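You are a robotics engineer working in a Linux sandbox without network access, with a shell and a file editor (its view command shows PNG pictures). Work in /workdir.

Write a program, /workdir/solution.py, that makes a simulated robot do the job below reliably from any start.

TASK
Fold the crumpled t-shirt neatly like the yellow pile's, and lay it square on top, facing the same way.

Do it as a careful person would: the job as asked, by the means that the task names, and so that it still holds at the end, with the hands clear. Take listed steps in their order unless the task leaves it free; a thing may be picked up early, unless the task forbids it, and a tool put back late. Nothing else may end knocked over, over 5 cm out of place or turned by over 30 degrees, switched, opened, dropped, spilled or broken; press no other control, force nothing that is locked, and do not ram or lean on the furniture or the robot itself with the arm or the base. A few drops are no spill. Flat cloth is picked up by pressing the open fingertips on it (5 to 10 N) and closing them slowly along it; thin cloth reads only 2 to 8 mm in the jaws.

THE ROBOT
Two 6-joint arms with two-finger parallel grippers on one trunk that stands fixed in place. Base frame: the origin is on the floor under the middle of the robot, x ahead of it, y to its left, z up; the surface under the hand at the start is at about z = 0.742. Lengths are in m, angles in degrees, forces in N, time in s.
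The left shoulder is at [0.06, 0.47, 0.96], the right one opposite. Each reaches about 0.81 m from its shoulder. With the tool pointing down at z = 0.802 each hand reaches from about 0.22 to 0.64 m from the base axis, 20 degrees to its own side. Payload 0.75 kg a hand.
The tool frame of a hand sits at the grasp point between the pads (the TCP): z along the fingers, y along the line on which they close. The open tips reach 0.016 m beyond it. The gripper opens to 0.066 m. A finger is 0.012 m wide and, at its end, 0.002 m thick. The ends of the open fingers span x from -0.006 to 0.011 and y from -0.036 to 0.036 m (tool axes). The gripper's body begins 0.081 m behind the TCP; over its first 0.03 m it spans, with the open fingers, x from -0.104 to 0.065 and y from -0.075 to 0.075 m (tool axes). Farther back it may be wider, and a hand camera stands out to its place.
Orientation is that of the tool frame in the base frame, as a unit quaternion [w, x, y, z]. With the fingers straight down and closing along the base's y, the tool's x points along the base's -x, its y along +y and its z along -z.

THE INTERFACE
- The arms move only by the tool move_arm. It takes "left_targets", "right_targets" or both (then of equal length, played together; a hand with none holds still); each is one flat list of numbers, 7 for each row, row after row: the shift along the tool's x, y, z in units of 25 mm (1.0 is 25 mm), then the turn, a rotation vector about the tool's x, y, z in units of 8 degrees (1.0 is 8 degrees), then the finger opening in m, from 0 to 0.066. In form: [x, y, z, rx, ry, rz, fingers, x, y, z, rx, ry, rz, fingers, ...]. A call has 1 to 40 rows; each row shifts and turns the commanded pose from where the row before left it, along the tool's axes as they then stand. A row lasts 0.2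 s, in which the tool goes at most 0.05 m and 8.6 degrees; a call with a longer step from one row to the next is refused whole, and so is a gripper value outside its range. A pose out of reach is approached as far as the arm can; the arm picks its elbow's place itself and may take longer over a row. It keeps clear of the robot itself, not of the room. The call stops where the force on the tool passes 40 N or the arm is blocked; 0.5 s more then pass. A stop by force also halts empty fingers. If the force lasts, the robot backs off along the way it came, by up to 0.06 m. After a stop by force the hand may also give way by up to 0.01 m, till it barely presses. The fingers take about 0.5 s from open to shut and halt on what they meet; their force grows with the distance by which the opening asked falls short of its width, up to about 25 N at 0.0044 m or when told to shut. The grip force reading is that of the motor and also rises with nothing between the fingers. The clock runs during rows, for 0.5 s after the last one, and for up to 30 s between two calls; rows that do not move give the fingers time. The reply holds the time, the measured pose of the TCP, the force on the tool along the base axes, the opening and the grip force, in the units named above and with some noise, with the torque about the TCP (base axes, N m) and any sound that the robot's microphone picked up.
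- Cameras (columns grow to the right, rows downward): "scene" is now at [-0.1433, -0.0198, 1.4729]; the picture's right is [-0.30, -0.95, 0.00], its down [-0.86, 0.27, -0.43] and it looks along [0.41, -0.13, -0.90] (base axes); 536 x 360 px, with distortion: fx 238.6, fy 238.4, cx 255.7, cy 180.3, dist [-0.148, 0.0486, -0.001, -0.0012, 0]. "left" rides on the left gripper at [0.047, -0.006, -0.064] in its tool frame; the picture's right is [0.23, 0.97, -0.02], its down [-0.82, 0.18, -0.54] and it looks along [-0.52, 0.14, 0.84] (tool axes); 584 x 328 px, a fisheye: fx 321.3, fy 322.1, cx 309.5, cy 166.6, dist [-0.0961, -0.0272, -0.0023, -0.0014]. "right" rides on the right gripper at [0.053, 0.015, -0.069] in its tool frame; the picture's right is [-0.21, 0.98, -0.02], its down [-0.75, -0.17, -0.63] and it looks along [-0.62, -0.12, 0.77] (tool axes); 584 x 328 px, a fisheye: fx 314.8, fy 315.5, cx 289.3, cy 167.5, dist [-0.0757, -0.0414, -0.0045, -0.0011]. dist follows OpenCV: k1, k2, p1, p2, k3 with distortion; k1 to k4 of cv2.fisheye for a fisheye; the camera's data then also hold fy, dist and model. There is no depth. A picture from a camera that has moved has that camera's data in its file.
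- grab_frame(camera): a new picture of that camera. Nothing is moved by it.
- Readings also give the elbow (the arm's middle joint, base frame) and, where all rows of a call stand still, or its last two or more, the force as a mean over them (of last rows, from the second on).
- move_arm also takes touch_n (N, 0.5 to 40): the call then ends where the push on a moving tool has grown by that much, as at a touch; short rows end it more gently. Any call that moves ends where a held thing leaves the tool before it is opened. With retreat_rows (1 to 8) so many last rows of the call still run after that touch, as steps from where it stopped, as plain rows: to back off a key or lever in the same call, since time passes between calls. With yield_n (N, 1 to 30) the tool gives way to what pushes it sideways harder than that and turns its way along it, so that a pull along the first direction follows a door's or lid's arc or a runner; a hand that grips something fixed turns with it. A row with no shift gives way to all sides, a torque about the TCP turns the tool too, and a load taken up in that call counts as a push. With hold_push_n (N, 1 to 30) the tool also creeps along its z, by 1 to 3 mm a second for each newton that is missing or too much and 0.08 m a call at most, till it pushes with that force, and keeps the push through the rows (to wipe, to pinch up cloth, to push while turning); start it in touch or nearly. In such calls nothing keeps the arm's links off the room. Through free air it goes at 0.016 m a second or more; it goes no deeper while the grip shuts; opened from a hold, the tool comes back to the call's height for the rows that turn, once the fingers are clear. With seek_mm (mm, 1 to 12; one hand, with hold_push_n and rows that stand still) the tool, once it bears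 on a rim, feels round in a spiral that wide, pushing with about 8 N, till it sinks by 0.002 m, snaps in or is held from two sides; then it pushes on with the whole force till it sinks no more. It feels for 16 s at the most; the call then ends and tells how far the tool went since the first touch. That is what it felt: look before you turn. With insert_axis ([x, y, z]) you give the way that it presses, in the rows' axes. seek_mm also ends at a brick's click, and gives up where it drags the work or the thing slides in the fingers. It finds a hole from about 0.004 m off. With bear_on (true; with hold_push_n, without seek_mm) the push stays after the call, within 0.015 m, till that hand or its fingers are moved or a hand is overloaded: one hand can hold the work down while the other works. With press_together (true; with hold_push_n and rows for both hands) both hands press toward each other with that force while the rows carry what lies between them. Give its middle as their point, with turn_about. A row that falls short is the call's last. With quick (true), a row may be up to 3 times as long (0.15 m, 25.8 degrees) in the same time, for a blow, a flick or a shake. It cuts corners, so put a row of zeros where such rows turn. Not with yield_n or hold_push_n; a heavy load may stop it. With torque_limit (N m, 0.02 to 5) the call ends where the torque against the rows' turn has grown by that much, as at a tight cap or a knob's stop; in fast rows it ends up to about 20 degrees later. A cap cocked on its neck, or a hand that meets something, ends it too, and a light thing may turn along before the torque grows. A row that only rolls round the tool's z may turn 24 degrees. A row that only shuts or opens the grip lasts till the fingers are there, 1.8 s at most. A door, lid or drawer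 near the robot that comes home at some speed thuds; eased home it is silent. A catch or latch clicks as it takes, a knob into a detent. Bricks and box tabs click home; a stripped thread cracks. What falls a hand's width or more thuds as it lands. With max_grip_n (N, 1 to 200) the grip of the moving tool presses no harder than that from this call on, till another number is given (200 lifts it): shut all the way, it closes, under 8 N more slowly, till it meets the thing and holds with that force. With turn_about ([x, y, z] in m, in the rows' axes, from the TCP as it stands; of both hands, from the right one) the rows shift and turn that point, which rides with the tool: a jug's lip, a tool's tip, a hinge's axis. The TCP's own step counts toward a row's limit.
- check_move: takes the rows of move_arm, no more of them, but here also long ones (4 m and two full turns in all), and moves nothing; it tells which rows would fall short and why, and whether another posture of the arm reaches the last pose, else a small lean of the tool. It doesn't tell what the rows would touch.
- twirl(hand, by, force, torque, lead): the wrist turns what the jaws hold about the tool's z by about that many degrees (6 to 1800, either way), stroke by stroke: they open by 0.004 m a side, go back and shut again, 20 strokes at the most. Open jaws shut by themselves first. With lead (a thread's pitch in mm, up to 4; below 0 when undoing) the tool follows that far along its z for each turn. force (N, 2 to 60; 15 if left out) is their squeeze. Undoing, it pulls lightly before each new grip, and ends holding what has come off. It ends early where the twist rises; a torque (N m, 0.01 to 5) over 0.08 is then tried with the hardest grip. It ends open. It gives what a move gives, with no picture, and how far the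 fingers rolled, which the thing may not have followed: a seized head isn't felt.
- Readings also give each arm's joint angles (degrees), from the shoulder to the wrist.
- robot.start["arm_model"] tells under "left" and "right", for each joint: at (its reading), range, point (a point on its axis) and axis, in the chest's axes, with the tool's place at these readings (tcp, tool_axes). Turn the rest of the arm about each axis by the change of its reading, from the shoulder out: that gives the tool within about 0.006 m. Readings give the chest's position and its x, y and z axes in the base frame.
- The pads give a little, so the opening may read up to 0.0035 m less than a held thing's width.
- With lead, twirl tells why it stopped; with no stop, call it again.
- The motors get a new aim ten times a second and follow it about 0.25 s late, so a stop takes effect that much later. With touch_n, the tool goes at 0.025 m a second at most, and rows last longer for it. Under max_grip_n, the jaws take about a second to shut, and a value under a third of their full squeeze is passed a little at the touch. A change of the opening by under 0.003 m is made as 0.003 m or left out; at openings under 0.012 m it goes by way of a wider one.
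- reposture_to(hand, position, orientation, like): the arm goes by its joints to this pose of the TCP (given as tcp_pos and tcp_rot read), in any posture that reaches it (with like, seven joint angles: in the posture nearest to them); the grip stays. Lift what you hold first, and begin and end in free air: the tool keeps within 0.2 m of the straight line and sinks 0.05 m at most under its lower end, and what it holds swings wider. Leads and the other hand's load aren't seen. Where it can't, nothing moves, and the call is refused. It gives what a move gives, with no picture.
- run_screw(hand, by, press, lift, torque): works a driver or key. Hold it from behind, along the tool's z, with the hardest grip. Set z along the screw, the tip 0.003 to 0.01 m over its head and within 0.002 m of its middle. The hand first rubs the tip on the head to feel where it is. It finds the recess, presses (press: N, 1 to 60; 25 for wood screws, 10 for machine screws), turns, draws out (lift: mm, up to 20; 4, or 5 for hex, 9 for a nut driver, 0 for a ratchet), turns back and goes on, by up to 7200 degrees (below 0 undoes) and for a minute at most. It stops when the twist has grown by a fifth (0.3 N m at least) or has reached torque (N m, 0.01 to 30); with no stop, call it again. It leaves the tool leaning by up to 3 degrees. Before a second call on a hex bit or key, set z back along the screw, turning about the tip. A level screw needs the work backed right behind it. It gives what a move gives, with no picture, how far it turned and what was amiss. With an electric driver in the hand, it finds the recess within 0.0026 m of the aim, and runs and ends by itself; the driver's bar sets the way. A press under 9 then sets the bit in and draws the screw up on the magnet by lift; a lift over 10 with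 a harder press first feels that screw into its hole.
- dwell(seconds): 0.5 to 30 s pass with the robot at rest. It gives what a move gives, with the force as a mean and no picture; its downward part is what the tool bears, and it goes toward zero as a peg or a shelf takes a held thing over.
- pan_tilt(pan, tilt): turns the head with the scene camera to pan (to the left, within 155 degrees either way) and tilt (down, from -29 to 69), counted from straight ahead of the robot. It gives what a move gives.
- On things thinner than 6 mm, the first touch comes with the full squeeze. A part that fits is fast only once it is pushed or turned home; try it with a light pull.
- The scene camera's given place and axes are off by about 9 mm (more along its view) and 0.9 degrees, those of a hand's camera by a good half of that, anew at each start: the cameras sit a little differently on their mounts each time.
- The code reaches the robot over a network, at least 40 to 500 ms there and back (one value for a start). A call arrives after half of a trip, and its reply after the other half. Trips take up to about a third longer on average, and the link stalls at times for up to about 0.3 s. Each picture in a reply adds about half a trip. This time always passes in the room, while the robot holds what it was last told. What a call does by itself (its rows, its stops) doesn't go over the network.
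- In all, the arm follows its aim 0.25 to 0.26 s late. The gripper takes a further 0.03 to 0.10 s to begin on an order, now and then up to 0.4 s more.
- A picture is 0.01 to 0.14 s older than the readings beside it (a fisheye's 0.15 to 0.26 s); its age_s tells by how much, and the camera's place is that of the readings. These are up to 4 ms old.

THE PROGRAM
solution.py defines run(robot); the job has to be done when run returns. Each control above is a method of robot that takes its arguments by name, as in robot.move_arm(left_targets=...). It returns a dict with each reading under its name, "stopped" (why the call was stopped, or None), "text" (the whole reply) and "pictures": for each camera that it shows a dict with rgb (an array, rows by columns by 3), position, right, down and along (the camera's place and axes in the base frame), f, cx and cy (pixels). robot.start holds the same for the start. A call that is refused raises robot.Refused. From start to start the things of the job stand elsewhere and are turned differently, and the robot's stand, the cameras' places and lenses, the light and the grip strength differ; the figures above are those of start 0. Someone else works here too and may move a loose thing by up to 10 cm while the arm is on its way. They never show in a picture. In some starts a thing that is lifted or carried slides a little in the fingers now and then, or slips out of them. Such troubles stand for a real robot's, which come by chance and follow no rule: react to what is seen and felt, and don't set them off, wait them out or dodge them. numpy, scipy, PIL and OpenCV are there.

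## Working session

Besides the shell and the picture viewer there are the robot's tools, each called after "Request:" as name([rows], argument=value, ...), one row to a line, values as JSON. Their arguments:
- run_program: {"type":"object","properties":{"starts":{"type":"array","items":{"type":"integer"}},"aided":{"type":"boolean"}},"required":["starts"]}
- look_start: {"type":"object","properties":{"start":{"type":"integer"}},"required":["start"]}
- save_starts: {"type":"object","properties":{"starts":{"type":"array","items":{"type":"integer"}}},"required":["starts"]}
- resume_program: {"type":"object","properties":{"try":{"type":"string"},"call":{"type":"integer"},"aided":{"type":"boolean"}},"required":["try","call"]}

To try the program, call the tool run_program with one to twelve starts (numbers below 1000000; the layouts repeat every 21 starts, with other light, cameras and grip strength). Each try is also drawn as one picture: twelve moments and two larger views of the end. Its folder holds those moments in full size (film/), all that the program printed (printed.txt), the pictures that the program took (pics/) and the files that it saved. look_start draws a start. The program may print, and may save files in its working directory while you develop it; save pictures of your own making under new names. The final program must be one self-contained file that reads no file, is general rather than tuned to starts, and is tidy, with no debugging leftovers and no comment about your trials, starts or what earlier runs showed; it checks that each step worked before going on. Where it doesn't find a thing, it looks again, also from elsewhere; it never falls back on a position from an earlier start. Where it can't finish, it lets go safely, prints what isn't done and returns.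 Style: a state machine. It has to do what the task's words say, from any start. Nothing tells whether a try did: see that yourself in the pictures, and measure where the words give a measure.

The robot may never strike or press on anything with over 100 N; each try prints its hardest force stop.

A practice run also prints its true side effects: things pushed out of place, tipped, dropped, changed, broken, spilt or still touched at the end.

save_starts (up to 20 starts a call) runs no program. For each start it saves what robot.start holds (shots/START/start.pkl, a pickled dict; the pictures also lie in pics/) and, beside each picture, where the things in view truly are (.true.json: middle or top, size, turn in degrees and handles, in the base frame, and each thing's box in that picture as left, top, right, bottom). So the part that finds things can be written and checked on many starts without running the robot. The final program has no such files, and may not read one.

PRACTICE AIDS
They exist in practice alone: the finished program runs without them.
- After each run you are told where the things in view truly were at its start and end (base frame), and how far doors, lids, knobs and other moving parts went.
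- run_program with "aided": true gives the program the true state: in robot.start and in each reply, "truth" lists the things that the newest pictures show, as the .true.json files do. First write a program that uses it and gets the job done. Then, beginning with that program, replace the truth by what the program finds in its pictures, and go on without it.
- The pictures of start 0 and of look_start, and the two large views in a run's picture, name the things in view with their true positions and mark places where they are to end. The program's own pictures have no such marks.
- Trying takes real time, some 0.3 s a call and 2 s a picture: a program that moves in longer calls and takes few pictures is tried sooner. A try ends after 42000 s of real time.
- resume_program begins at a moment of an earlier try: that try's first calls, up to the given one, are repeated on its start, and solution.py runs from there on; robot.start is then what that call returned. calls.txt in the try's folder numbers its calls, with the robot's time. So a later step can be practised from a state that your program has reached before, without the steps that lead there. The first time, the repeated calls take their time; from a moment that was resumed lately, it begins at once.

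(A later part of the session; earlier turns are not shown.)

```bash
cd /workdir && cat src/00_head.py src/10_arms.py src/20_camera.py
```

```text
"""Spread out a crumpled t-shirt, fold it and lay it square on the pile of folded ones."""
import collections
import functools
import itertools

import cv2
import numpy as np
from scipy import ndimage
from scipy.optimize import least_squares
from scipy.spatial.transform import Rotation

LEFT, RIGHT = HANDS = ("left", "right")
OTHER = {LEFT: RIGHT, RIGHT: LEFT}
UP = np.array([0.0, 0.0, 1.0])


class Setback(Exception):
    """A step did not work: the job goes on from a fresh look at the table."""


class Failure(Exception):
    """The job can't be finished."""


def unit(v):
    return np.asarray(v, float) / (np.linalg.norm(v) + 1e-12)


def heading(v):
    return float(np.degrees(np.arctan2(v[1], v[0])))


def direction(angle):
    return np.array([np.cos(np.radians(angle)), np.sin(np.radians(angle))])


def turn2(angle):
    c, s = direction(angle)
    return np.array([[c, -s], [s, c]])


def wrap(angle, period=360.0):
    return (angle + period / 2) % period - period / 2


def at(xy, z):
    return np.array([xy[0], xy[1], z], float)


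class Frame:
    """A place on the table with a heading. Its own coordinates are: ahead, to the left."""

    def __init__(self, centre, facing):
        self.centre, self.facing = np.asarray(centre, float), float(facing)

    def place(self, points):
        return self.centre + np.asarray(points) @ turn2(self.facing).T

    def local(self, points):
        return (np.asarray(points) - self.centre) @ turn2(self.facing)


# ---------------------------------------------------------------- arms

SHOULDER = {LEFT: np.array([0.06, 0.47, 0.96]), RIGHT: np.array([0.06, -0.47, 0.96])}
UPPER_ARM, FOREARM, WRIST_TO_TCP, TIP = 0.3058, 0.30, 0.20, 0.016
LOWEST_UPPER_ARM = np.radians(11)
TIP_IN_TOOL = np.array([0.002, 0.0, TIP])
STAND_EDGE = 0.245      # the fingertips stay ahead of this x when low, clear of the robot's stand
MAX_PITCH = 44          # leaning farther, the hand's body would touch the table
SHUT, WIDE = 0.0, 0.066


def waypoint(xy, z, yaw, pitch, opening, roll=0.0):
    """A place of the fingertips. Yaw heads square to the closing line; they lean that way by pitch, to its left by roll."""
    return np.array([xy[0], xy[1], z, yaw, pitch, opening, roll], float)


def changed(point, xy=None, z=None, yaw=None, pitch=None, opening=None, roll=None):
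    old = (point[:2], *point[2:])
    return waypoint(*(o if n is None else n for o, n in zip(old, (xy, z, yaw, pitch, opening, roll))))


def bearing(hand, xy):
    return heading(np.asarray(xy[:2]) - SHOULDER[hand][:2])


def leaning(toward, angles):
    axis = at(direction(toward - 90), 0)
    return Rotation.from_rotvec(np.multiply.outer(np.radians(angles), axis)).as_matrix()


def tool_axes(yaw, pitch):
    c, s = direction(yaw)
    return leaning(yaw, pitch) @ np.array([[-c, -s, 0], [-s, c, 0], [0, 0, -1]])


def spare_reach(hand, tip, rot):
    wrist = tip - (WRIST_TO_TCP + TIP) * rot[..., 2] - SHOULDER[hand]
    out, up = np.hypot(wrist[..., 0], wrist[..., 1]), wrist[..., 2]
    rise = np.maximum(np.arctan2(up, out), LOWEST_UPPER_ARM)
    beyond_elbow = np.hypot(out - UPPER_ARM * np.cos(rise), up - UPPER_ARM * np.sin(rise))
    return FOREARM - beyond_elbow - 0.014


def tool_pose(hand, point):
    """TCP place and axes for a waypoint; the hand leans outward as far as its reach calls for."""
    tip, (yaw, pitch, _, roll) = point[:3], point[3:]
    rot = leaning(yaw + 90, roll) @ tool_axes(yaw, pitch)
    if spare_reach(hand, tip, rot) < 0:
        out, angles = bearing(hand, tip), np.arange(0.0, 130.0, 2.0)
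        spare = spare_reach(hand, tip, leaning(out, angles) @ rot)
        best = int(spare.argmax()) + 1
        rot = leaning(out, np.interp(0, np.maximum.accumulate(spare[:best]), angles[:best])) @ rot
        tip = tip + at(1.3 * min(spare.max(), 0) * direction(out), 0)
    return tip - rot @ TIP_IN_TOOL, rot


def stance(hand, tip, yaw=None, pitch=0.0):
    """The yaw and pitch nearest to those wished that set both fingertips down at a place, or None."""
    out = bearing(hand, tip)
    wish = out if yaw is None else yaw
    if tip[0] < STAND_EDGE:
        return None
    options = []
    pitches = np.arange(-MAX_PITCH, MAX_PITCH + 1.0, 2.0)
    for y in wish + np.arange(-90.0, 91.0, 5.0):
        fits = pitches[spare_reach(hand, tip, tool_axes(y, pitches)) >= 0]
        if len(fits) and abs(y - out) < 160:
            p = fits[np.abs(fits - pitch).argmin()]
            options.append(((y - wish) ** 2 + 3 * (p - pitch) ** 2, y, p))
    return min(options)[1:] if options else None


class Arms:
    """Moves the hands along waypoints given in the base frame."""

    def __init__(self, robot):
        self.robot, self.reading = robot, robot.start
        self.offset = {hand: np.zeros(2) for hand in HANDS}
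        self.sent = {hand: self.read_pose(hand) for hand in HANDS}
        self.goal = {}
        for hand in HANDS:
            tip = self.tip(hand)
            self.goal[hand] = waypoint(tip, tip[2], heading(self.sent[hand][1][:, 1]) - 90, 0, min(self.width(hand), WIDE))

    def read_pose(self, hand):
        w, x, y, z = self.reading[hand + "_tcp_rot"]
        return np.array(self.reading[hand + "_tcp_pos"]), Rotation.from_quat([x, y, z, w]).as_matrix()

    def tip(self, hand):
        pos, rot = self.read_pose(hand)
        return pos + rot @ TIP_IN_TOOL + at(self.offset[hand], 0)

    def width(self, hand):
        return self.reading[hand + "_gripper_width"]

    def force(self, hand):
        return np.array(self.reading[hand + "_ft_force"])

    def holds(self, hand):
        return self.goal[hand][5] == SHUT and 0.0007 < self.width(hand) < 0.03

    def move(self, paths, speed=0.22, smooth=False, **options):
        """Plays the hands' paths together. Returns whether they were followed to the end."""
        spin = 22.0 if options.get("quick") else 7.5
        paths = {hand: np.array([self.goal[hand], *path]) for hand, path in paths.items()}
        count = len(next(iter(paths.values())))
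        pieces = [slice(0, count)] if smooth else [slice(i, i + 2) for i in range(count - 1)]
        steps = []
        for piece in pieces:
            steps += self.sampled({hand: path[piece] for hand, path in paths.items()}, 0.2 * speed, spin)
        return self.play(steps, **options)

    @staticmethod
    def sampled(paths, stride, spin):
        """One waypoint a row for each hand, evenly paced."""
        def along(path, t):
            i = min(int(t), len(path) - 2)
            return changed(path[i] + (t - i) * (path[i + 1] - path[i]), opening=path[i + 1][5])

        last = len(next(iter(paths.values()))) - 1
        fine = np.linspace(0, last, max(4 * last, 24) + 1)
        cost = np.full(len(fine) - 1, 1e-6)
        for hand, path in paths.items():
            places, axes = zip(*(tool_pose(hand, along(path, t)) for t in fine))
            rots = Rotation.from_matrix(np.array(axes))
            cost = np.maximum(cost, np.linalg.norm(np.diff(places, axis=0), axis=1) / stride)
            cost = np.maximum(cost, np.degrees((rots[:-1].inv() * rots[1:]).magnitude()) / spin)
        total = np.r_[0, np.cumsum(cost)]
        times = np.interp(np.linspace(0, total[-1], int(np.ceil(total[-1])) + 1)[1:], total, fine)
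        return [{hand: along(path, t) for hand, path in paths.items()} for t in times]

    def play(self, steps, **options):
        """Sends one row for each step, or more where a step is too long for one."""
        scale = 3 if options.get("quick") else 1
        hands = list(steps[0])
        rows = {hand: [] for hand in hands}
        for step in steps:
            moves = {}
            for hand in hands:
                pos, rot = tool_pose(hand, step[hand])
                moves[hand] = (pos - at(self.offset[hand], 0) - self.sent[hand][0],
                               Rotation.from_matrix(self.sent[hand][1].T @ rot).as_rotvec(degrees=True))
            parts = int(max(max(np.linalg.norm(s) / 0.049, np.linalg.norm(t) / 8.4) for s, t in moves.values()) / scale) + 1
            for hand, (shift, turn) in moves.items():
                for _ in range(parts):
                    pos, rot = self.sent[hand]
                    rows[hand].append([*(rot.T @ shift / parts / 0.025), *(turn / parts / 8), step[hand][5]])
                    self.sent[hand] = pos + shift / parts, rot @ Rotation.from_rotvec(turn / parts, degrees=True).as_matrix()
                self.goal[hand] = step[hand]
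        for first in range(0, len(rows[hands[0]]), 40):
            targets = {hand + "_targets": np.ravel(rows[hand][first:first + 40]).tolist() for hand in hands}
            try:
                self.reading = self.robot.move_arm(**targets, **options)
            except self.robot.Refused as refusal:
                self.resume_from_readings(hands)
                raise Setback(f"a move was refused ({refusal})") from None
            astray = [hand for hand in hands if self.reading["stopped"] or f"{hand} hand out of reach" in self.reading["text"]]
            if astray:
                self.resume_from_readings(hands)
                return False
        return True

    def resume_from_readings(self, hands):
        for hand in hands:
            self.sent[hand] = self.read_pose(hand)
            tip = self.tip(hand)
            self.goal[hand] = changed(self.goal[hand], xy=tip, z=tip[2])


# ---------------------------------------------------------------- camera

def project(cam, points):
    """Pixels of base-frame points in the scene camera."""
    q = (np.asarray(points, float) - cam["position"]) @ np.array([cam["right"], cam["down"], cam["along"]]).T
    k1, k2, p1, p2, k3 = cam["dist"]
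    a, b = q[..., 0] / q[..., 2], q[..., 1] / q[..., 2]
    r2 = a * a + b * b
    s = 1 + r2 * (k1 + r2 * (k2 + r2 * k3))
    x = a * s + 2 * p1 * a * b + p2 * (r2 + 2 * a * a)
    y = b * s + p1 * (r2 + 2 * b * b) + 2 * p2 * a * b
    return np.stack([cam["f"] * x + cam["cx"], cam["fy"] * y + cam["cy"]], -1)


def nudged(cam, turn, shift):
    rot = Rotation.from_rotvec(turn).as_matrix()
    return {**cam, "position": cam["position"] + shift, **{k: rot @ cam[k] for k in ("right", "down", "along")}}


def find_fingers(cam, empty_rgb, pos, rot, width):
    """How many pixels the open fingertips lie from where the readings put them, or None."""
    zoom, half, search = 4, 60, 24
    corner = np.round(project(cam, pos)).astype(int) - half
    centre = tuple(float(v) for v in corner + half - 0.5)
    now, before = (cv2.getRectSubPix(np.ascontiguousarray(rgb), (2 * half, 2 * half), centre).astype(np.float32)
                   for rgb in (cam["rgb"], empty_rgb))
    darker = now.sum(2) < 0.7 * before.sum(2)
    if darker.sum() < 100:
        return None
    span = before - 0.9 * np.median(now[darker], 0)
    cover = np.clip((((before - now) * span).sum(2) / ((span * span).sum(2) + 50) - 0.15) / 0.75, 0, 1)
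    cover = cv2.resize(cover.astype(np.float32), None, fx=zoom, fy=zoom)

    def draw(canvas, points):
        uv = (project(cam, pos + points @ rot.T) - corner + 0.5) * zoom - 0.5
        cv2.fillConvexPoly(canvas, cv2.convexHull(np.round(uv * 16).astype(np.int32)), 1, cv2.LINE_8, 4)

    def section(xs, thickness, z, side):
        return np.array([[x, side * (width / 2 + t), z] for x in xs for t in (0, thickness)])

    shape, weight = np.zeros((2,) + cover.shape, np.uint8)
    for side in (1, -1):
        tip, root = section((0.0, 0.005), 0.002, TIP, side), section((-0.014, 0.014), 0.02, -0.03, side)
        draw(shape, np.vstack([tip, root, root - 0.05 * UP]))
        draw(weight, np.vstack([tip, 0.4 * tip + 0.6 * root]))
    weight = cv2.dilate(weight, disc(14))
    x, y, w, h = cv2.boundingRect(weight)
    shape = cv2.GaussianBlur(shape.astype(np.float32), (0, 0), 0.6 * zoom)[y:y + h, x:x + w]
    weight = weight[y:y + h, x:x + w].astype(np.float32)
    x0, y0 = max(x - search * zoom, 0), max(y - search * zoom, 0)
    window = cover[y0:y + h + search * zoom, x0:x + w + search * zoom]
    misfit, _, best, _ = cv2.minMaxLoc(cv2.matchTemplate(window, shape, cv2.TM_SQDIFF, mask=weight))
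    return (np.array(best) + [x0 - x, y0 - y]) / zoom if misfit / weight.sum() < 0.11 else None


def fit_camera(cam, sightings):
    """The camera's true pose and each arm's offset, from sightings (hand, fingertips as read, pixel)."""
    def model(x):
        return nudged(cam, x[:3] * np.radians(0.9), x[3:6] * 0.009), {LEFT: x[6:8] * 0.005, RIGHT: x[8:] * 0.005}

    def misses(x):
        true_cam, offset = model(x)
        return np.array([project(true_cam, tip + at(offset[hand], 0)) - uv for hand, tip, uv in sightings])

    x = least_squares(lambda x: np.r_[misses(x).ravel() / 0.5, x], np.zeros(10), loss="soft_l1", f_scale=2).x
    return *model(x), float(np.median(np.linalg.norm(misses(x), axis=1)))


def disc(radius):
    return cv2.getStructuringElement(cv2.MORPH_ELLIPSE, (2 * radius + 1, 2 * radius + 1))
```

```bash
cd /workdir && cat src/30_cloth.py src/40_bench.py
```

```text
# ---------------------------------------------------------------- the table from above

CELL = 0.0025
GRID = np.stack(np.meshgrid(np.arange(0.12, 1.0, CELL), np.arange(-0.82, 0.72, CELL), indexing="ij"), -1)


def cells_to_xy(cells):
    """Base-frame places of OpenCV (column, row) points of a top view."""
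    return GRID[0, 0] + np.reshape(cells, (-1, 2))[:, ::-1] * CELL


def filled(polygon):
    cells = np.round((np.asarray(polygon) - GRID[0, 0])[:, ::-1] / CELL).astype(np.int32)
    return cv2.fillPoly(np.zeros(GRID.shape[:2], np.uint8), [cells], 1) > 0


def grown(mask, cells):
    change = cv2.dilate if cells > 0 else cv2.erode
    return change(mask.astype(np.uint8), disc(abs(cells))) > 0


def blobs(mask, least_area):
    """Connected parts, the largest first."""
    labels, count = ndimage.label(mask)
    sizes = np.bincount(labels.ravel(), minlength=count + 1)[1:] * CELL ** 2
    return [labels == i + 1 for i in np.argsort(-sizes) if sizes[i] >= least_area]


def outline_of(mask):
    contours, _ = cv2.findContours(mask.astype(np.uint8), cv2.RETR_EXTERNAL, cv2.CHAIN_APPROX_NONE)
    return cells_to_xy(max(contours, key=len))


def hull_of(points):
    return cv2.convexHull(np.asarray(points, np.float32))[:, 0].astype(float)


def area_of(mask):
    return mask.sum() * CELL ** 2


class TopView:
    """A scene picture redrawn on a level plane, sorted by colour."""

    def __init__(self, cam, z):
        self.cam, self.z = cam, z
        uv = project(cam, np.dstack([GRID, np.full(GRID.shape[:2], z)])).astype(np.float32)
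        self.rgb = cv2.GaussianBlur(cv2.remap(cam["rgb"].astype(np.float32), uv[..., 0], uv[..., 1], cv2.INTER_LINEAR), (0, 0), 0.7)
        r, g, b = np.moveaxis(self.rgb / (self.rgb.sum(2, keepdims=True) + 15), 2, 0)
        mats = blobs(grown(grown((b - r > 0.06) & (self.rgb[..., 2] > 0.7 * np.percentile(self.rgb[..., 2], 60)), -2), 2), 0.03)
        if not mats:
            raise Setback("the table is not in view")
        mat = np.any(mats, axis=0)
        self.table = filled(hull_of(GRID[mat]))
        warm = (r - b > 0.09) & (g - b > 0.055) & grown(self.table, 4)
        if not warm.any():
            raise Setback("no shirt is in view")
        self.red = (r > 1.35 * np.median(r[warm] / g[warm]) * g) & (r - b > 0.09)
        self.yellow = warm & ~self.red
        dim = self.rgb[..., 0] < 0.72 * np.median(self.rgb[warm][:, 0])
        self.dark = dim & ~warm & ~self.red & (b - g < np.median((b - g)[mat]) - 0.035)

    def cloth(self, leave_out=None):
        """Pieces of yellow cloth with their prints, the largest first."""
        yellow = self.yellow if leave_out is None else self.yellow & ~leave_out
        pieces = []
        for blob in blobs(grown(grown(yellow, -2), 2), 0.006):
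            inside = filled(hull_of(outline_of(blob)))
            printed = grown(grown((self.red | self.dark) & inside, -2), 3) & inside
            piece = ndimage.binary_fill_holes(blob | printed | (yellow & grown(blob, 2)))
            pieces.append(blobs(piece, 0)[0])
        return pieces

    def prints(self, cloth):
        """The chest prints on some cloth, each as a frame at its sun, facing the collar, and the mask of its hills."""
        found = []
        for blob in blobs(self.red & cloth, 0.0003):
            sun = np.array(cv2.minEnclosingCircle(GRID[blob].astype(np.float32))[0])
            hills = blobs(self.dark & grown(cloth, -3) & (np.linalg.norm(GRID - sun, axis=2) < 0.1), 0.0012)
            if hills:
                found.append((Frame(sun, heading(sun - GRID[hills[0]].mean(0))), hills[0]))
        return found

    def seen_at(self, points, z):
        """Where points of height z appear in this view."""
        eye = self.cam["position"]
        return eye[:2] + (np.asarray(points) - eye[:2]) * (eye[2] - self.z) / (eye[2] - z)


# ---------------------------------------------------------------- the pile

# A folded shirt's top in its own frame (toward the collar, to its left), up to scale.
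FOLDED_SIZE = np.array([0.231, 0.191])
FOLDED_HALF = [(0.087, 0.0), (0.101, 0.052), (0.091, 0.064), (0.083, 0.089), (-0.105, 0.089), (-0.115, 0.075)]
FOLDED_OUTLINE = np.array(FOLDED_HALF + [(u, -v) for u, v in FOLDED_HALF[:0:-1]])
PRINT_SUN = np.array([-0.009, 0.0])
PRINT_HILLS = np.array([(-0.074, 0.056), (-0.029, 0.028), (-0.029, 0.014), (-0.048, -0.003), (-0.027, -0.02), (-0.074, -0.059)])


def resampled(polygon, spacing):
    closed = np.vstack([polygon, polygon[:1]])
    return np.vstack([np.linspace(a, b, int(np.linalg.norm(b - a) / spacing) + 1, endpoint=False)
                      for a, b in zip(closed, closed[1:])])


def depth_map(mask):
    """A function that tells how far inside the mask points lie (negative: outside)."""
    inner, outer = (cv2.distanceTransform(m.astype(np.uint8), cv2.DIST_L2, 5) for m in (mask, ~mask))
    depth = np.where(mask, inner - 0.5, 0.5 - outer).astype(float) * CELL
    return lambda points: ndimage.map_coordinates(depth, ((np.atleast_2d(points) - GRID[0, 0]) / CELL).T, order=1, mode="nearest")


class Box(Frame):
    """A rectangle on the table; its size is length, width."""

    def __init__(self, centre, facing, size):
        super().__init__(centre, facing)
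        self.size = np.asarray(size, float)
        self.corners = self.place(self.size / 2 * [(1, 1), (-1, 1), (-1, -1), (1, -1)])

    def cover(self, view, low, high):
        """The part of a view taken up by this rectangle between two heights."""
        return filled(hull_of(np.vstack([view.seen_at(self.corners, low), view.seen_at(self.corners, high)])))


def find_piles(view):
    """The folded shirts whose print and outline show in a view of their tops' plane, the clearest first."""
    pieces = view.cloth()
    if not pieces:
        return []
    cloth = np.any(pieces, axis=0)
    in_cloth = depth_map(cloth)
    rim, ridge = resampled(FOLDED_OUTLINE, 0.01), resampled(PRINT_HILLS, 0.008)
    outward = np.array([unit(v) for v in np.roll(rim, -1, 0) - np.roll(rim, 1, 0)]) @ turn2(-90).T
    found = []
    for sun, hills in view.prints(cloth):
        in_hills = depth_map(hills)
        skyline = outward @ turn2(sun.facing).T @ unit(sun.centre - view.cam["position"][:2]) > 0.15

        def misses(x):
            top, scale = Frame(x[:2], np.degrees(x[2])), x[3]
            depth = in_cloth(top.place(scale * rim))
            return np.r_[np.where(skyline, depth, np.minimum(depth, 0)), in_hills(top.place(scale * ridge)),
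                         4 * (top.place(scale * PRINT_SUN) - sun.centre)]

        fit = least_squares(misses, [*sun.centre, np.radians(sun.facing), 1.0], loss="cauchy", f_scale=0.003, x_scale=[1, 1, 10, 10])
        misfit = np.minimum(np.abs(fit.fun), 0.01).mean()
        if misfit < 0.003 and 0.85 < fit.x[3] < 1.15:
            found.append((misfit, Box(fit.x[:2], np.degrees(fit.x[2]), fit.x[3] * FOLDED_SIZE)))
    return [pile for _, pile in sorted(found, key=lambda f: f[0])]


# ---------------------------------------------------------------- the loose shirt

# A flat t-shirt in its own frame (from the hem to the collar, to its side), up to scale and shear.
SHIRT_LENGTH = 0.41
HEM, ARMPIT, CUFF, SHOULDER_SEAM = (0.0, 0.145), (0.215, 0.145), (0.255, 0.225), (0.365, 0.135)
SHIRT_HALF = [HEM, ARMPIT, (0.205, 0.18), CUFF, (0.32, 0.18), SHOULDER_SEAM, (0.395, 0.065), (SHIRT_LENGTH, 0.052)]
SHIRT_OUTLINE = resampled(np.array(SHIRT_HALF + [(0.398, 0.0)] + [(u, -v) for u, v in SHIRT_HALF[::-1]]), 0.025)
SHIRT_MIDDLE, SHIRT_SUN, SHIRT_AREA = np.array([0.205, 0.0]), np.array([0.299, 0.0]), 0.128
RAYS = np.array([direction(a) for a in np.arange(0, 360, 4)])


def radii(starts, ends):
    """How far each ray from the origin goes until it has crossed the last of these segments."""
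    edge = ends - starts
    cross = np.outer(RAYS[:, 0], edge[:, 1]) - np.outer(RAYS[:, 1], edge[:, 0]) + 1e-12
    reach = (starts[:, 0] * edge[:, 1] - starts[:, 1] * edge[:, 0]) / cross
    share = (np.outer(RAYS[:, 1], starts[:, 0]) - np.outer(RAYS[:, 0], starts[:, 1])) / cross
    return np.where((share >= -1e-6) & (share <= 1 + 1e-6), reach, 0).max(1)


def past_crease(points, crease):
    return (np.asarray(points) - SHIRT_MIDDLE) @ direction(np.degrees(crease[0])) - crease[1]


def creased(points, crease):
    """Shirt points about its middle, with all that lies past a crease (angle, distance) turned over."""
    over = np.maximum(past_crease(points, crease), 0)
    return np.asarray(points) - SHIRT_MIDDLE - 2 * np.multiply.outer(over, direction(np.degrees(crease[0])))


def creased_edges(crease):
    """The segments that bound a shirt with one crease."""
    past = past_crease(SHIRT_OUTLINE, crease)
    cuts = np.flatnonzero(past * np.roll(past, -1) < 0)
    share = (past[cuts] / (past[cuts] - np.roll(past, -1)[cuts]))[:, None]
    on_crease = SHIRT_OUTLINE[cuts] * (1 - share) + np.roll(SHIRT_OUTLINE, -1, 0)[cuts] * share
    loop, chord = creased(np.insert(SHIRT_OUTLINE, cuts + 1, on_crease, axis=0), crease), on_crease - SHIRT_MIDDLE
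    return np.vstack([loop, chord]), np.vstack([np.roll(loop, -1, 0), np.roll(chord, -1, 0)])


def profile_centre(starts, ends):
    centre = starts.mean(0)
    for _ in range(3):
        r = radii(starts - centre, ends - centre)
        centre = centre + 2 / 3 * (r ** 3) @ RAYS / (r ** 2).sum()
    return centre


@functools.cache
def crease_library():
    creases = [(0.0, 1.0)] + [(a, d) for a in np.radians(np.arange(0, 360, 10)) for d in np.arange(0.008, 0.21, 0.016)]
    library = []
    for crease in creases:
        starts, ends = creased_edges(crease)
        centre = profile_centre(starts, ends)
        library.append((crease, centre, radii(starts - centre, ends - centre)))
    return library


class Lie:
    """One reading of how the shirt lies: its place, turn, stretch and shear, and one crease."""

    def __init__(self, x):
        self.x, self.crease, self.cost = x, x[6:8], 0.0
        self.axes = turn2(np.degrees(x[2])) @ np.array([[1 + x[3], x[5]], [x[5], 1 + x[4]]])

    def place(self, points):
        return self.x[:2] + creased(points, self.crease) @ self.axes.T

    def clearance(self, point):
        """How far a point of the shirt lies from the layer across the crease (negative: overlapped)."""
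        twin = np.asarray(point) - 2 * past_crease(point, self.crease) * direction(np.degrees(self.crease[0]))
        return -cv2.pointPolygonTest(SHIRT_OUTLINE.astype(np.float32), tuple(float(v) for v in twin), True)


def read_lies(outline, sun):
    """Readings of the shirt's outline (and of its print's sun, if seen), the best first."""
    rim, library = outline[::3], crease_library()
    centre = profile_centre(rim, np.roll(rim, -1, 0))
    seen = radii(rim - centre, np.roll(rim, -1, 0) - centre)
    profiles = np.array([profile for _, _, profile in library])
    suns = np.array([creased(SHIRT_SUN, crease) - middle for crease, middle, _ in library])
    shrink = np.clip(seen.mean() / profiles.mean(1), 0.92, 1.02)[:, None]
    step = 360 / len(RAYS)
    rough = np.array([np.abs(np.roll(seen, -k) - shrink * profiles).mean(1) for k in range(len(RAYS))])
    if sun is not None:
        rough += 0.08 * np.array([np.linalg.norm(centre + suns @ turn2(k * step).T - sun, axis=1) for k in range(len(RAYS))])

    def misses(x):
        lie = Lie(x)
        starts, ends = (x[:2] - centre + p @ lie.axes.T for p in creased_edges(lie.crease))
        print_miss = np.zeros(2) if sun is None else (lie.place(SHIRT_SUN) - sun) / 0.008
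        return np.r_[(radii(starts, ends) - seen) / 0.006, np.tile(print_miss, 3), np.tile((x[3:6] + [0.01, 0.02, 0]) / 0.045, 4)]

    def guess(turn, entry):
        crease, middle, _ = library[entry]
        return Lie(np.array([*(centre - turn2(turn * step) @ middle), np.radians(turn * step), -0.02, -0.02, 0, *crease]))

    marks = np.array([HEM, CUFF, np.multiply(HEM, [1, -1]), np.multiply(CUFF, [1, -1])])
    guesses = [guess(int(rough[:, 0].argmin()), 0)]
    for index in np.argsort(rough, axis=None)[:600]:
        new = guess(*np.unravel_index(index, rough.shape))
        if len(guesses) < 14 and all(np.abs(new.place(marks) - old.place(marks)).max() > 0.07 for old in guesses):
            guesses.append(new)
    lies = []
    for first in guesses:
        fit = least_squares(misses, first.x, loss="soft_l1", x_scale=[1, 1, 5, 5, 5, 5, 8, 1], max_nfev=20, ftol=1e-3)
        lies.append(Lie(fit.x))
        lies[-1].cost = fit.cost
    return sorted(lies, key=lambda lie: lie.cost)


# Places to pinch along one side of the shirt; None where that part doesn't lie free.
Side = collections.namedtuple("Side", "shoulder cuff hem")


class Shirt:
    """The loose shirt as a top view shows it."""

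    def __init__(self, view, mask):
        self.mask, self.outline, self.area, self.depth = mask, outline_of(mask), area_of(mask), depth_map(mask)
        self.sun = next((sun for sun, _ in view.prints(mask)), None)

    def just_inside(self, point, inset=0.018):
        cloth = GRID[self.mask]
        return point + inset * unit(cloth[np.linalg.norm(cloth - point, axis=1) < 0.05].mean(0) - point)

    def far_end(self, origin):
        return self.just_inside(self.outline[np.linalg.norm(self.outline - origin, axis=1).argmax()])

    def corners(self):
        """Places just inside the outline's corners, the sharpest first."""
        share = cv2.filter2D(self.mask.astype(np.float32), -1, disc(12) / disc(12).sum())
        bluntness = share[tuple(np.round((self.outline - GRID[0, 0]) / CELL).astype(int).T)]
        tips = []
        for point in self.outline[np.argsort(bluntness)]:
            if len(tips) < 5 and all(np.linalg.norm(point - tip) > 0.07 for tip in tips):
                tips.append(point)
        return [self.just_inside(tip) for tip in tips]

    def side_corners(self):
        """The two of the sharpest corners that lie farthest to either side, the left one first."""
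        pairs = itertools.combinations(self.corners()[:3], 2)
        pair = max(pairs, key=lambda p: 2 * abs(p[0][1] - p[1][1]) + np.linalg.norm(p[0] - p[1]))
        return sorted(pair, key=lambda corner: -corner[1])

    def sides(self):
        """Both sides, if the outline can be read. Laying the shirt out from the first one brings its print up."""
        if self.area < 0.48 * SHIRT_AREA:
            return []
        lie, flat = read_lies(self.outline, self.sun and self.sun.centre)[0], self.area > 0.86 * SHIRT_AREA
        if lie.cost > (220 if flat else 140):
            return []
        inner = outline_of(grown(self.mask, -6))

        def free(point, clearance):
            return lie.clearance(point) > clearance and abs(self.depth(lie.place(point))[0]) < 0.035

        def nearest(point):
            return inner[np.linalg.norm(inner - lie.place(point), axis=1).argmin()]

        def tip(point, inward):
            near = self.outline[np.linalg.norm(self.outline - lie.place(point), axis=1) < 0.07]
            return self.just_inside(near[(near @ (lie.place(point) - lie.place(point + 0.004 * inward))).argmax()], 0.027)

        return [Side(nearest(SHOULDER_SEAM * s) if free(SHOULDER_SEAM * s, -0.03 if flat else 0.02) else None,
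                     tip(CUFF * s, [0, -1] * s) if free(CUFF * s, -0.035) else None,
                     tip(HEM * s, [1, -1] * s) if free(HEM * s, -0.035) else None)
                for s in np.array([[1, 1], [1, -1]])[::1 if self.sun else -1]]

    def waist(self):
        """The left and right ends of the crease that halves the shirt, if it lies flat with its print up."""
        if self.sun is None or self.area < 0.85 * SHIRT_AREA:
            return None
        hems = np.array([self.outline[(self.sun.local(self.outline) @ [-1, side]).argmax()] for side in (1, -1)])
        body = Frame(hems.mean(0), heading(hems[0] - hems[1]) - 90)
        u, v = body.local(GRID[self.mask]).T
        below_sleeves = v[np.abs(u - 0.36 * u.max()) < CELL]
        left, right = below_sleeves.max(), below_sleeves.min()
        print("FLAT", np.array([u.max(), np.linalg.norm(hems[0] - hems[1]), left, right]), body.local(self.sun.centre), round(self.area, 3))
        if abs(u.max() - SHIRT_LENGTH) > 0.045 or left - right < 1.85 * HEM[1] or abs(body.local(self.sun.centre)[1]) > 0.035:
            return None
        return body.place([(u.max() / 2, left - 0.018), (u.max() / 2, right + 0.018)])

    def fold_line(self, half_width):
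        """The shoulder and waist ends of the crease right of the middle, if the shirt lies halved with its print up."""
        if self.sun is None:
            return None
        u, v = self.sun.local(self.outline).T
        waist = (u < -0.07) & (np.abs(v) < 0.11)
        if waist.sum() < 30:
            return None
        body = Frame(self.sun.centre, self.sun.facing - np.degrees(np.arctan(np.polyfit(v[waist], u[waist], 1)[0])))
        u_cloth, v_cloth = body.local(GRID[self.mask]).T
        crease = u_cloth[np.abs(v_cloth + half_width) < CELL]
        return body.place([(crease.max() - 0.032, -half_width), (crease.min() + 0.02, -half_width)])

    def box(self):
        """The rectangle round a folded shirt, facing its collar, or None if its print doesn't show."""
        if self.sun is None:
            return None
        rim = resampled(hull_of(self.outline), 0.004)
        chords = (np.roll(rim, -8, 0) - rim) @ [1, 1j]
        square = np.degrees(np.angle((chords ** 4 / np.abs(chords) ** 2).sum())) / 4
        axes = Frame(self.sun.centre, self.sun.facing + wrap(square - self.sun.facing, 90))
        low, high = np.percentile(axes.local(self.outline), [2, 98], axis=0)
        return Box(axes.place((low + high) / 2), wrap(axes.facing), high - low)


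# ---------------------------------------------------------------- looking, touching, pinching

ROUGH_TABLE_Z, PILE_HEIGHT = 0.742, 0.04
PARKED = {LEFT: waypoint((0.27, 0.52), 1.04, 0, 0, WIDE), RIGHT: waypoint((0.27, -0.60), 1.06, 0, 0, WIDE)}
SIGHTING_PLACES = [{LEFT: (0.30, 0.38), RIGHT: (0.32, -0.48)}, {LEFT: (0.55, 0.33), RIGHT: (0.30, -0.22)},
                   {LEFT: (0.42, 0.30), RIGHT: (0.35, -0.03)}, {LEFT: (0.45, 0.10), RIGHT: (0.52, -0.25)},
                   {LEFT: (0.29, 0.10), RIGHT: (0.58, -0.48)}]
BRISK = {"speed": 0.4, "quick": True}


class Bench:
    """The robot at the table: what it has measured there and its basic handling of cloth."""

    def __init__(self, robot):
        self.robot, self.arms = robot, Arms(robot)
        self.cam = self.pile = None
        self.table_z = ROUGH_TABLE_Z

    def picture(self):
        picture = self.robot.grab_frame(camera="scene")["pictures"]["scene"]
        return {**(self.cam or picture), "rgb": picture["rgb"]}

    def over(self, xy, height, yaw, pitch=0.0, opening=SHUT, roll=0.0):
        return waypoint(xy, self.table_z + height, yaw, pitch, opening, roll)

    def grip(self, hand, xy, yaw=None, pitch=0.0, opening=0.035):
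        """The open fingertips set on the table at a place, or None if the hand can't do that."""
        if STAND_EDGE - 0.02 < xy[0] < STAND_EDGE:
            xy = (STAND_EDGE, xy[1])
        pose = stance(hand, at(xy, self.table_z), yaw, pitch)
        return pose and self.over(xy, 0, *pose, opening)

    def go(self, paths, leeway=0.0, **options):
        """Follows the paths; leeway is how far short of their ends the arms' reach may leave the hands."""
        arms = self.arms
        if not arms.move(paths, **options):
            short = max(np.linalg.norm(arms.tip(hand) - path[-1][:3]) for hand, path in paths.items())
            if arms.reading["stopped"] or short > leeway:
                raise Setback(f"a move fell short ({arms.reading['stopped'] or 'out of reach'})")

    def carry(self, paths, speed=0.15):
        self.go(paths, leeway=0.07, speed=speed, smooth=True)
        if not all(self.arms.holds(hand) for hand in paths):
            raise Setback("the cloth slipped out of the fingers")

    def park(self):
        """Takes the open hands out of the camera's way."""
        goal = self.arms.goal
        away = [hand for hand in HANDS if goal[hand][5] != SHUT and np.linalg.norm(goal[hand][:3] - PARKED[hand][:3]) > 0.01]
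        if away:
            self.go({hand: [changed(goal[hand], z=max(goal[hand][2], self.table_z + 0.14)),
                            changed(PARKED[hand], opening=goal[hand][5])] for hand in away}, **BRISK)

    def look(self, thickness=0.006):
        """Finds the pile anew, where it shows. Returns the shirt that lies beside it, or None."""
        self.park()
        cam, top = self.picture(), self.table_z + PILE_HEIGHT
        piles = find_piles(TopView(cam, top))
        if self.pile:
            piles = [pile for pile in piles if np.linalg.norm(pile.centre - self.pile.centre) < 0.13] + [self.pile]
        if not piles:
            raise Setback("the pile is not in view")
        self.pile, view = piles[0], TopView(cam, self.table_z + thickness)
        pieces = view.cloth(leave_out=grown(self.pile.cover(view, self.table_z, top), 2))
        return Shirt(view, pieces[0]) if pieces else None

    def calibrate(self):
        """Shows the fingertips to the scene camera at several places to find its true pose."""
        self.cam = None
        self.arms.offset = {hand: np.zeros(2) for hand in HANDS}
        self.park()
        empty, sightings = self.picture(), []
        for places in SIGHTING_PLACES:
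            self.go({hand: [self.over(xy, 0.115, 0, 0, WIDE)] for hand, xy in places.items()})
            cam = self.picture()
            for hand in HANDS:
                pos, rot = self.arms.read_pose(hand)
                shift = find_fingers(cam, empty["rgb"], pos, rot, self.arms.width(hand))
                if shift is not None:
                    sightings.append((hand, self.arms.tip(hand), project(cam, self.arms.tip(hand)) + shift))
        if min(sum(s[0] == hand for s in sightings) for hand in HANDS) < 3:
            raise Setback("the fingertips were not seen")
        cam, offset, misfit = fit_camera(empty, sightings)
        if misfit > 2:
            raise Setback("the fingertips' sightings don't agree")
        self.cam, self.arms.offset = cam, offset

    def touch(self, hand, xy, highest, lowest):
        """The height of what lies at a place, by two touches that agree."""
        pose = stance(hand, at(xy, self.table_z + lowest))
        if pose is None:
            raise Setback("a place to touch is out of reach")
        self.go({hand: [self.over(xy, highest + 0.06, *pose, 0.03), self.over(xy, highest, *pose, 0.03)]})
        heights = [np.inf]
        for _ in range(8):
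            if self.arms.move({hand: [self.over(xy, lowest, *pose, 0.03)]}, touch_n=4):
                break
            heights.append(self.arms.tip(hand)[2])
            if abs(heights[-1] - heights[-2]) < 0.0015:
                return heights[-1]
        raise Setback("nothing was felt where a surface should be")

    def pinch(self, grips):
        """Presses the open fingertips on the cloth at a waypoint for each hand, and shuts them along it."""
        arms = self.arms

        def above(hand, lift, correction=(0, 0)):
            grip = grips[hand]
            lower_tip = grip[5] / 2 * abs(tool_pose(hand, grip)[1][2, 1])
            return changed(grip, xy=grip[:2] + correction, z=grip[2] + lower_tip + lift)

        self.go({hand: [above(hand, 0.10)] for hand in grips}, **BRISK)
        self.go({hand: [above(hand, 0.03)] for hand in grips})
        lag = {hand: above(hand, 0.03)[:3] - arms.tip(hand) for hand in grips}
        skid = {hand: 0.003 * direction(bearing(hand, grips[hand])) for hand in grips}
        self.go({hand: [above(hand, 0.003 + lag[hand][2], lag[hand][:2] - skid[hand])] for hand in grips}, speed=0.08)
        still = {hand: arms.goal[hand] for hand in grips}
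        shut = {hand: changed(still[hand], opening=SHUT) for hand in grips}
        arms.play([still, still, still, shut, shut, shut], hold_push_n=6)
        arms.resume_from_readings(list(grips))
        if not all(arms.holds(hand) for hand in grips):
            raise Setback("a pinch came up empty")

    def pull(self):
        """How hard cloth draws the two hands together."""
        arms = self.arms
        return (arms.force(RIGHT) - arms.force(LEFT)) @ unit(arms.tip(LEFT) - arms.tip(RIGHT)) / 2

    def lay(self, end, span, *legs, tilt=0.0):
        """Lifts cloth that both hands hold and lays it down.

        The hands stay a span apart across the frame `end`, or less if the cloth is taut before that.
        Each leg gives distances ahead of that frame with heights. In the air, the fingers lean toward each other by tilt.
        """
        grips = dict(self.arms.goal)
        swing = wrap(end.facing + 90 - heading(grips[LEFT] - grips[RIGHT]))
        apart = min(span, np.linalg.norm(grips[LEFT][:2] - grips[RIGHT][:2]) + 0.04)

        def point(hand, ahead, height):
            side = 1 if hand == LEFT else -1
            pitch = grips[hand][4] - side * tilt * min(height / 0.14, 1) if tilt else 0.0
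            return self.over(end.place([ahead, side * apart / 2]), height, grips[hand][3] + swing, pitch)

        self.carry({hand: [changed(grip, z=grip[2] + 0.04), point(hand, *legs[0][0])] for hand, grip in grips.items()}, speed=0.18)
        while apart < span and self.pull() < 7:
            apart = min(span, apart + 0.04)
            self.carry({hand: [point(hand, *legs[0][0])] for hand in HANDS})
        for leg in legs:
            self.carry({hand: [point(hand, *place) for place in leg] for hand in HANDS})

    def slide(self, start, end):
        """Presses both hands' fingertips on a folded shirt and slides it from one frame to another."""
        turn = wrap(end.facing - start.facing)
        frames = [Frame(start.centre + t * (end.centre - start.centre), (t - 0.5) * turn) for t in np.linspace(0, 1, 7)]
        paths = {hand: np.array([self.over(frame.place([0, side * 0.055]), 0.012, frame.facing - side * 65, 30, 0.016)
                                 for frame in frames]) for hand, side in zip(HANDS, (1, -1))}
        first = {hand: path[0] for hand, path in paths.items()}
        self.go({hand: [changed(point, z=point[2] + 0.09)] for hand, point in first.items()}, **BRISK)
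        self.go({hand: [point] for hand, point in first.items()}, speed=0.12)
        self.arms.play([first] * 2 + self.arms.sampled(paths, 0.016, 6), hold_push_n=3)
        self.arms.resume_from_readings(HANDS)
        self.withdraw(HANDS)

    def withdraw(self, hands, opening=None):
        """Draws hands back along their fingers."""
        goal = self.arms.goal
        clear = {hand: goal[hand][:3] - 0.07 * tool_pose(hand, goal[hand])[1][:, 2] for hand in hands}
        self.go({hand: [changed(goal[hand], opening=opening),
                        changed(goal[hand], xy=clear[hand], z=clear[hand][2], opening=opening)] for hand in hands})

    def let_go(self, opening=0.04):
        shut = [hand for hand in HANDS if self.arms.goal[hand][5] == SHUT]
        if shut:
            self.withdraw(shut, opening)

    def set_down(self):
        """Lowers cloth that hangs from the hands onto the free part of the table, and lets go."""
        goal = self.arms.goal
        high = [hand for hand in HANDS if goal[hand][5] == SHUT and goal[hand][2] > self.table_z + 0.16]
        if any(self.arms.holds(hand) for hand in high):
            middle = np.mean([goal[hand][:2] for hand in high], axis=0)
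            shift = np.clip(middle, (0.42, 0.08), (0.48, 0.15)) - middle
            self.arms.move({hand: [changed(goal[hand], xy=goal[hand][:2] + shift, z=self.table_z + 0.08)] for hand in high})
        self.let_go()
```

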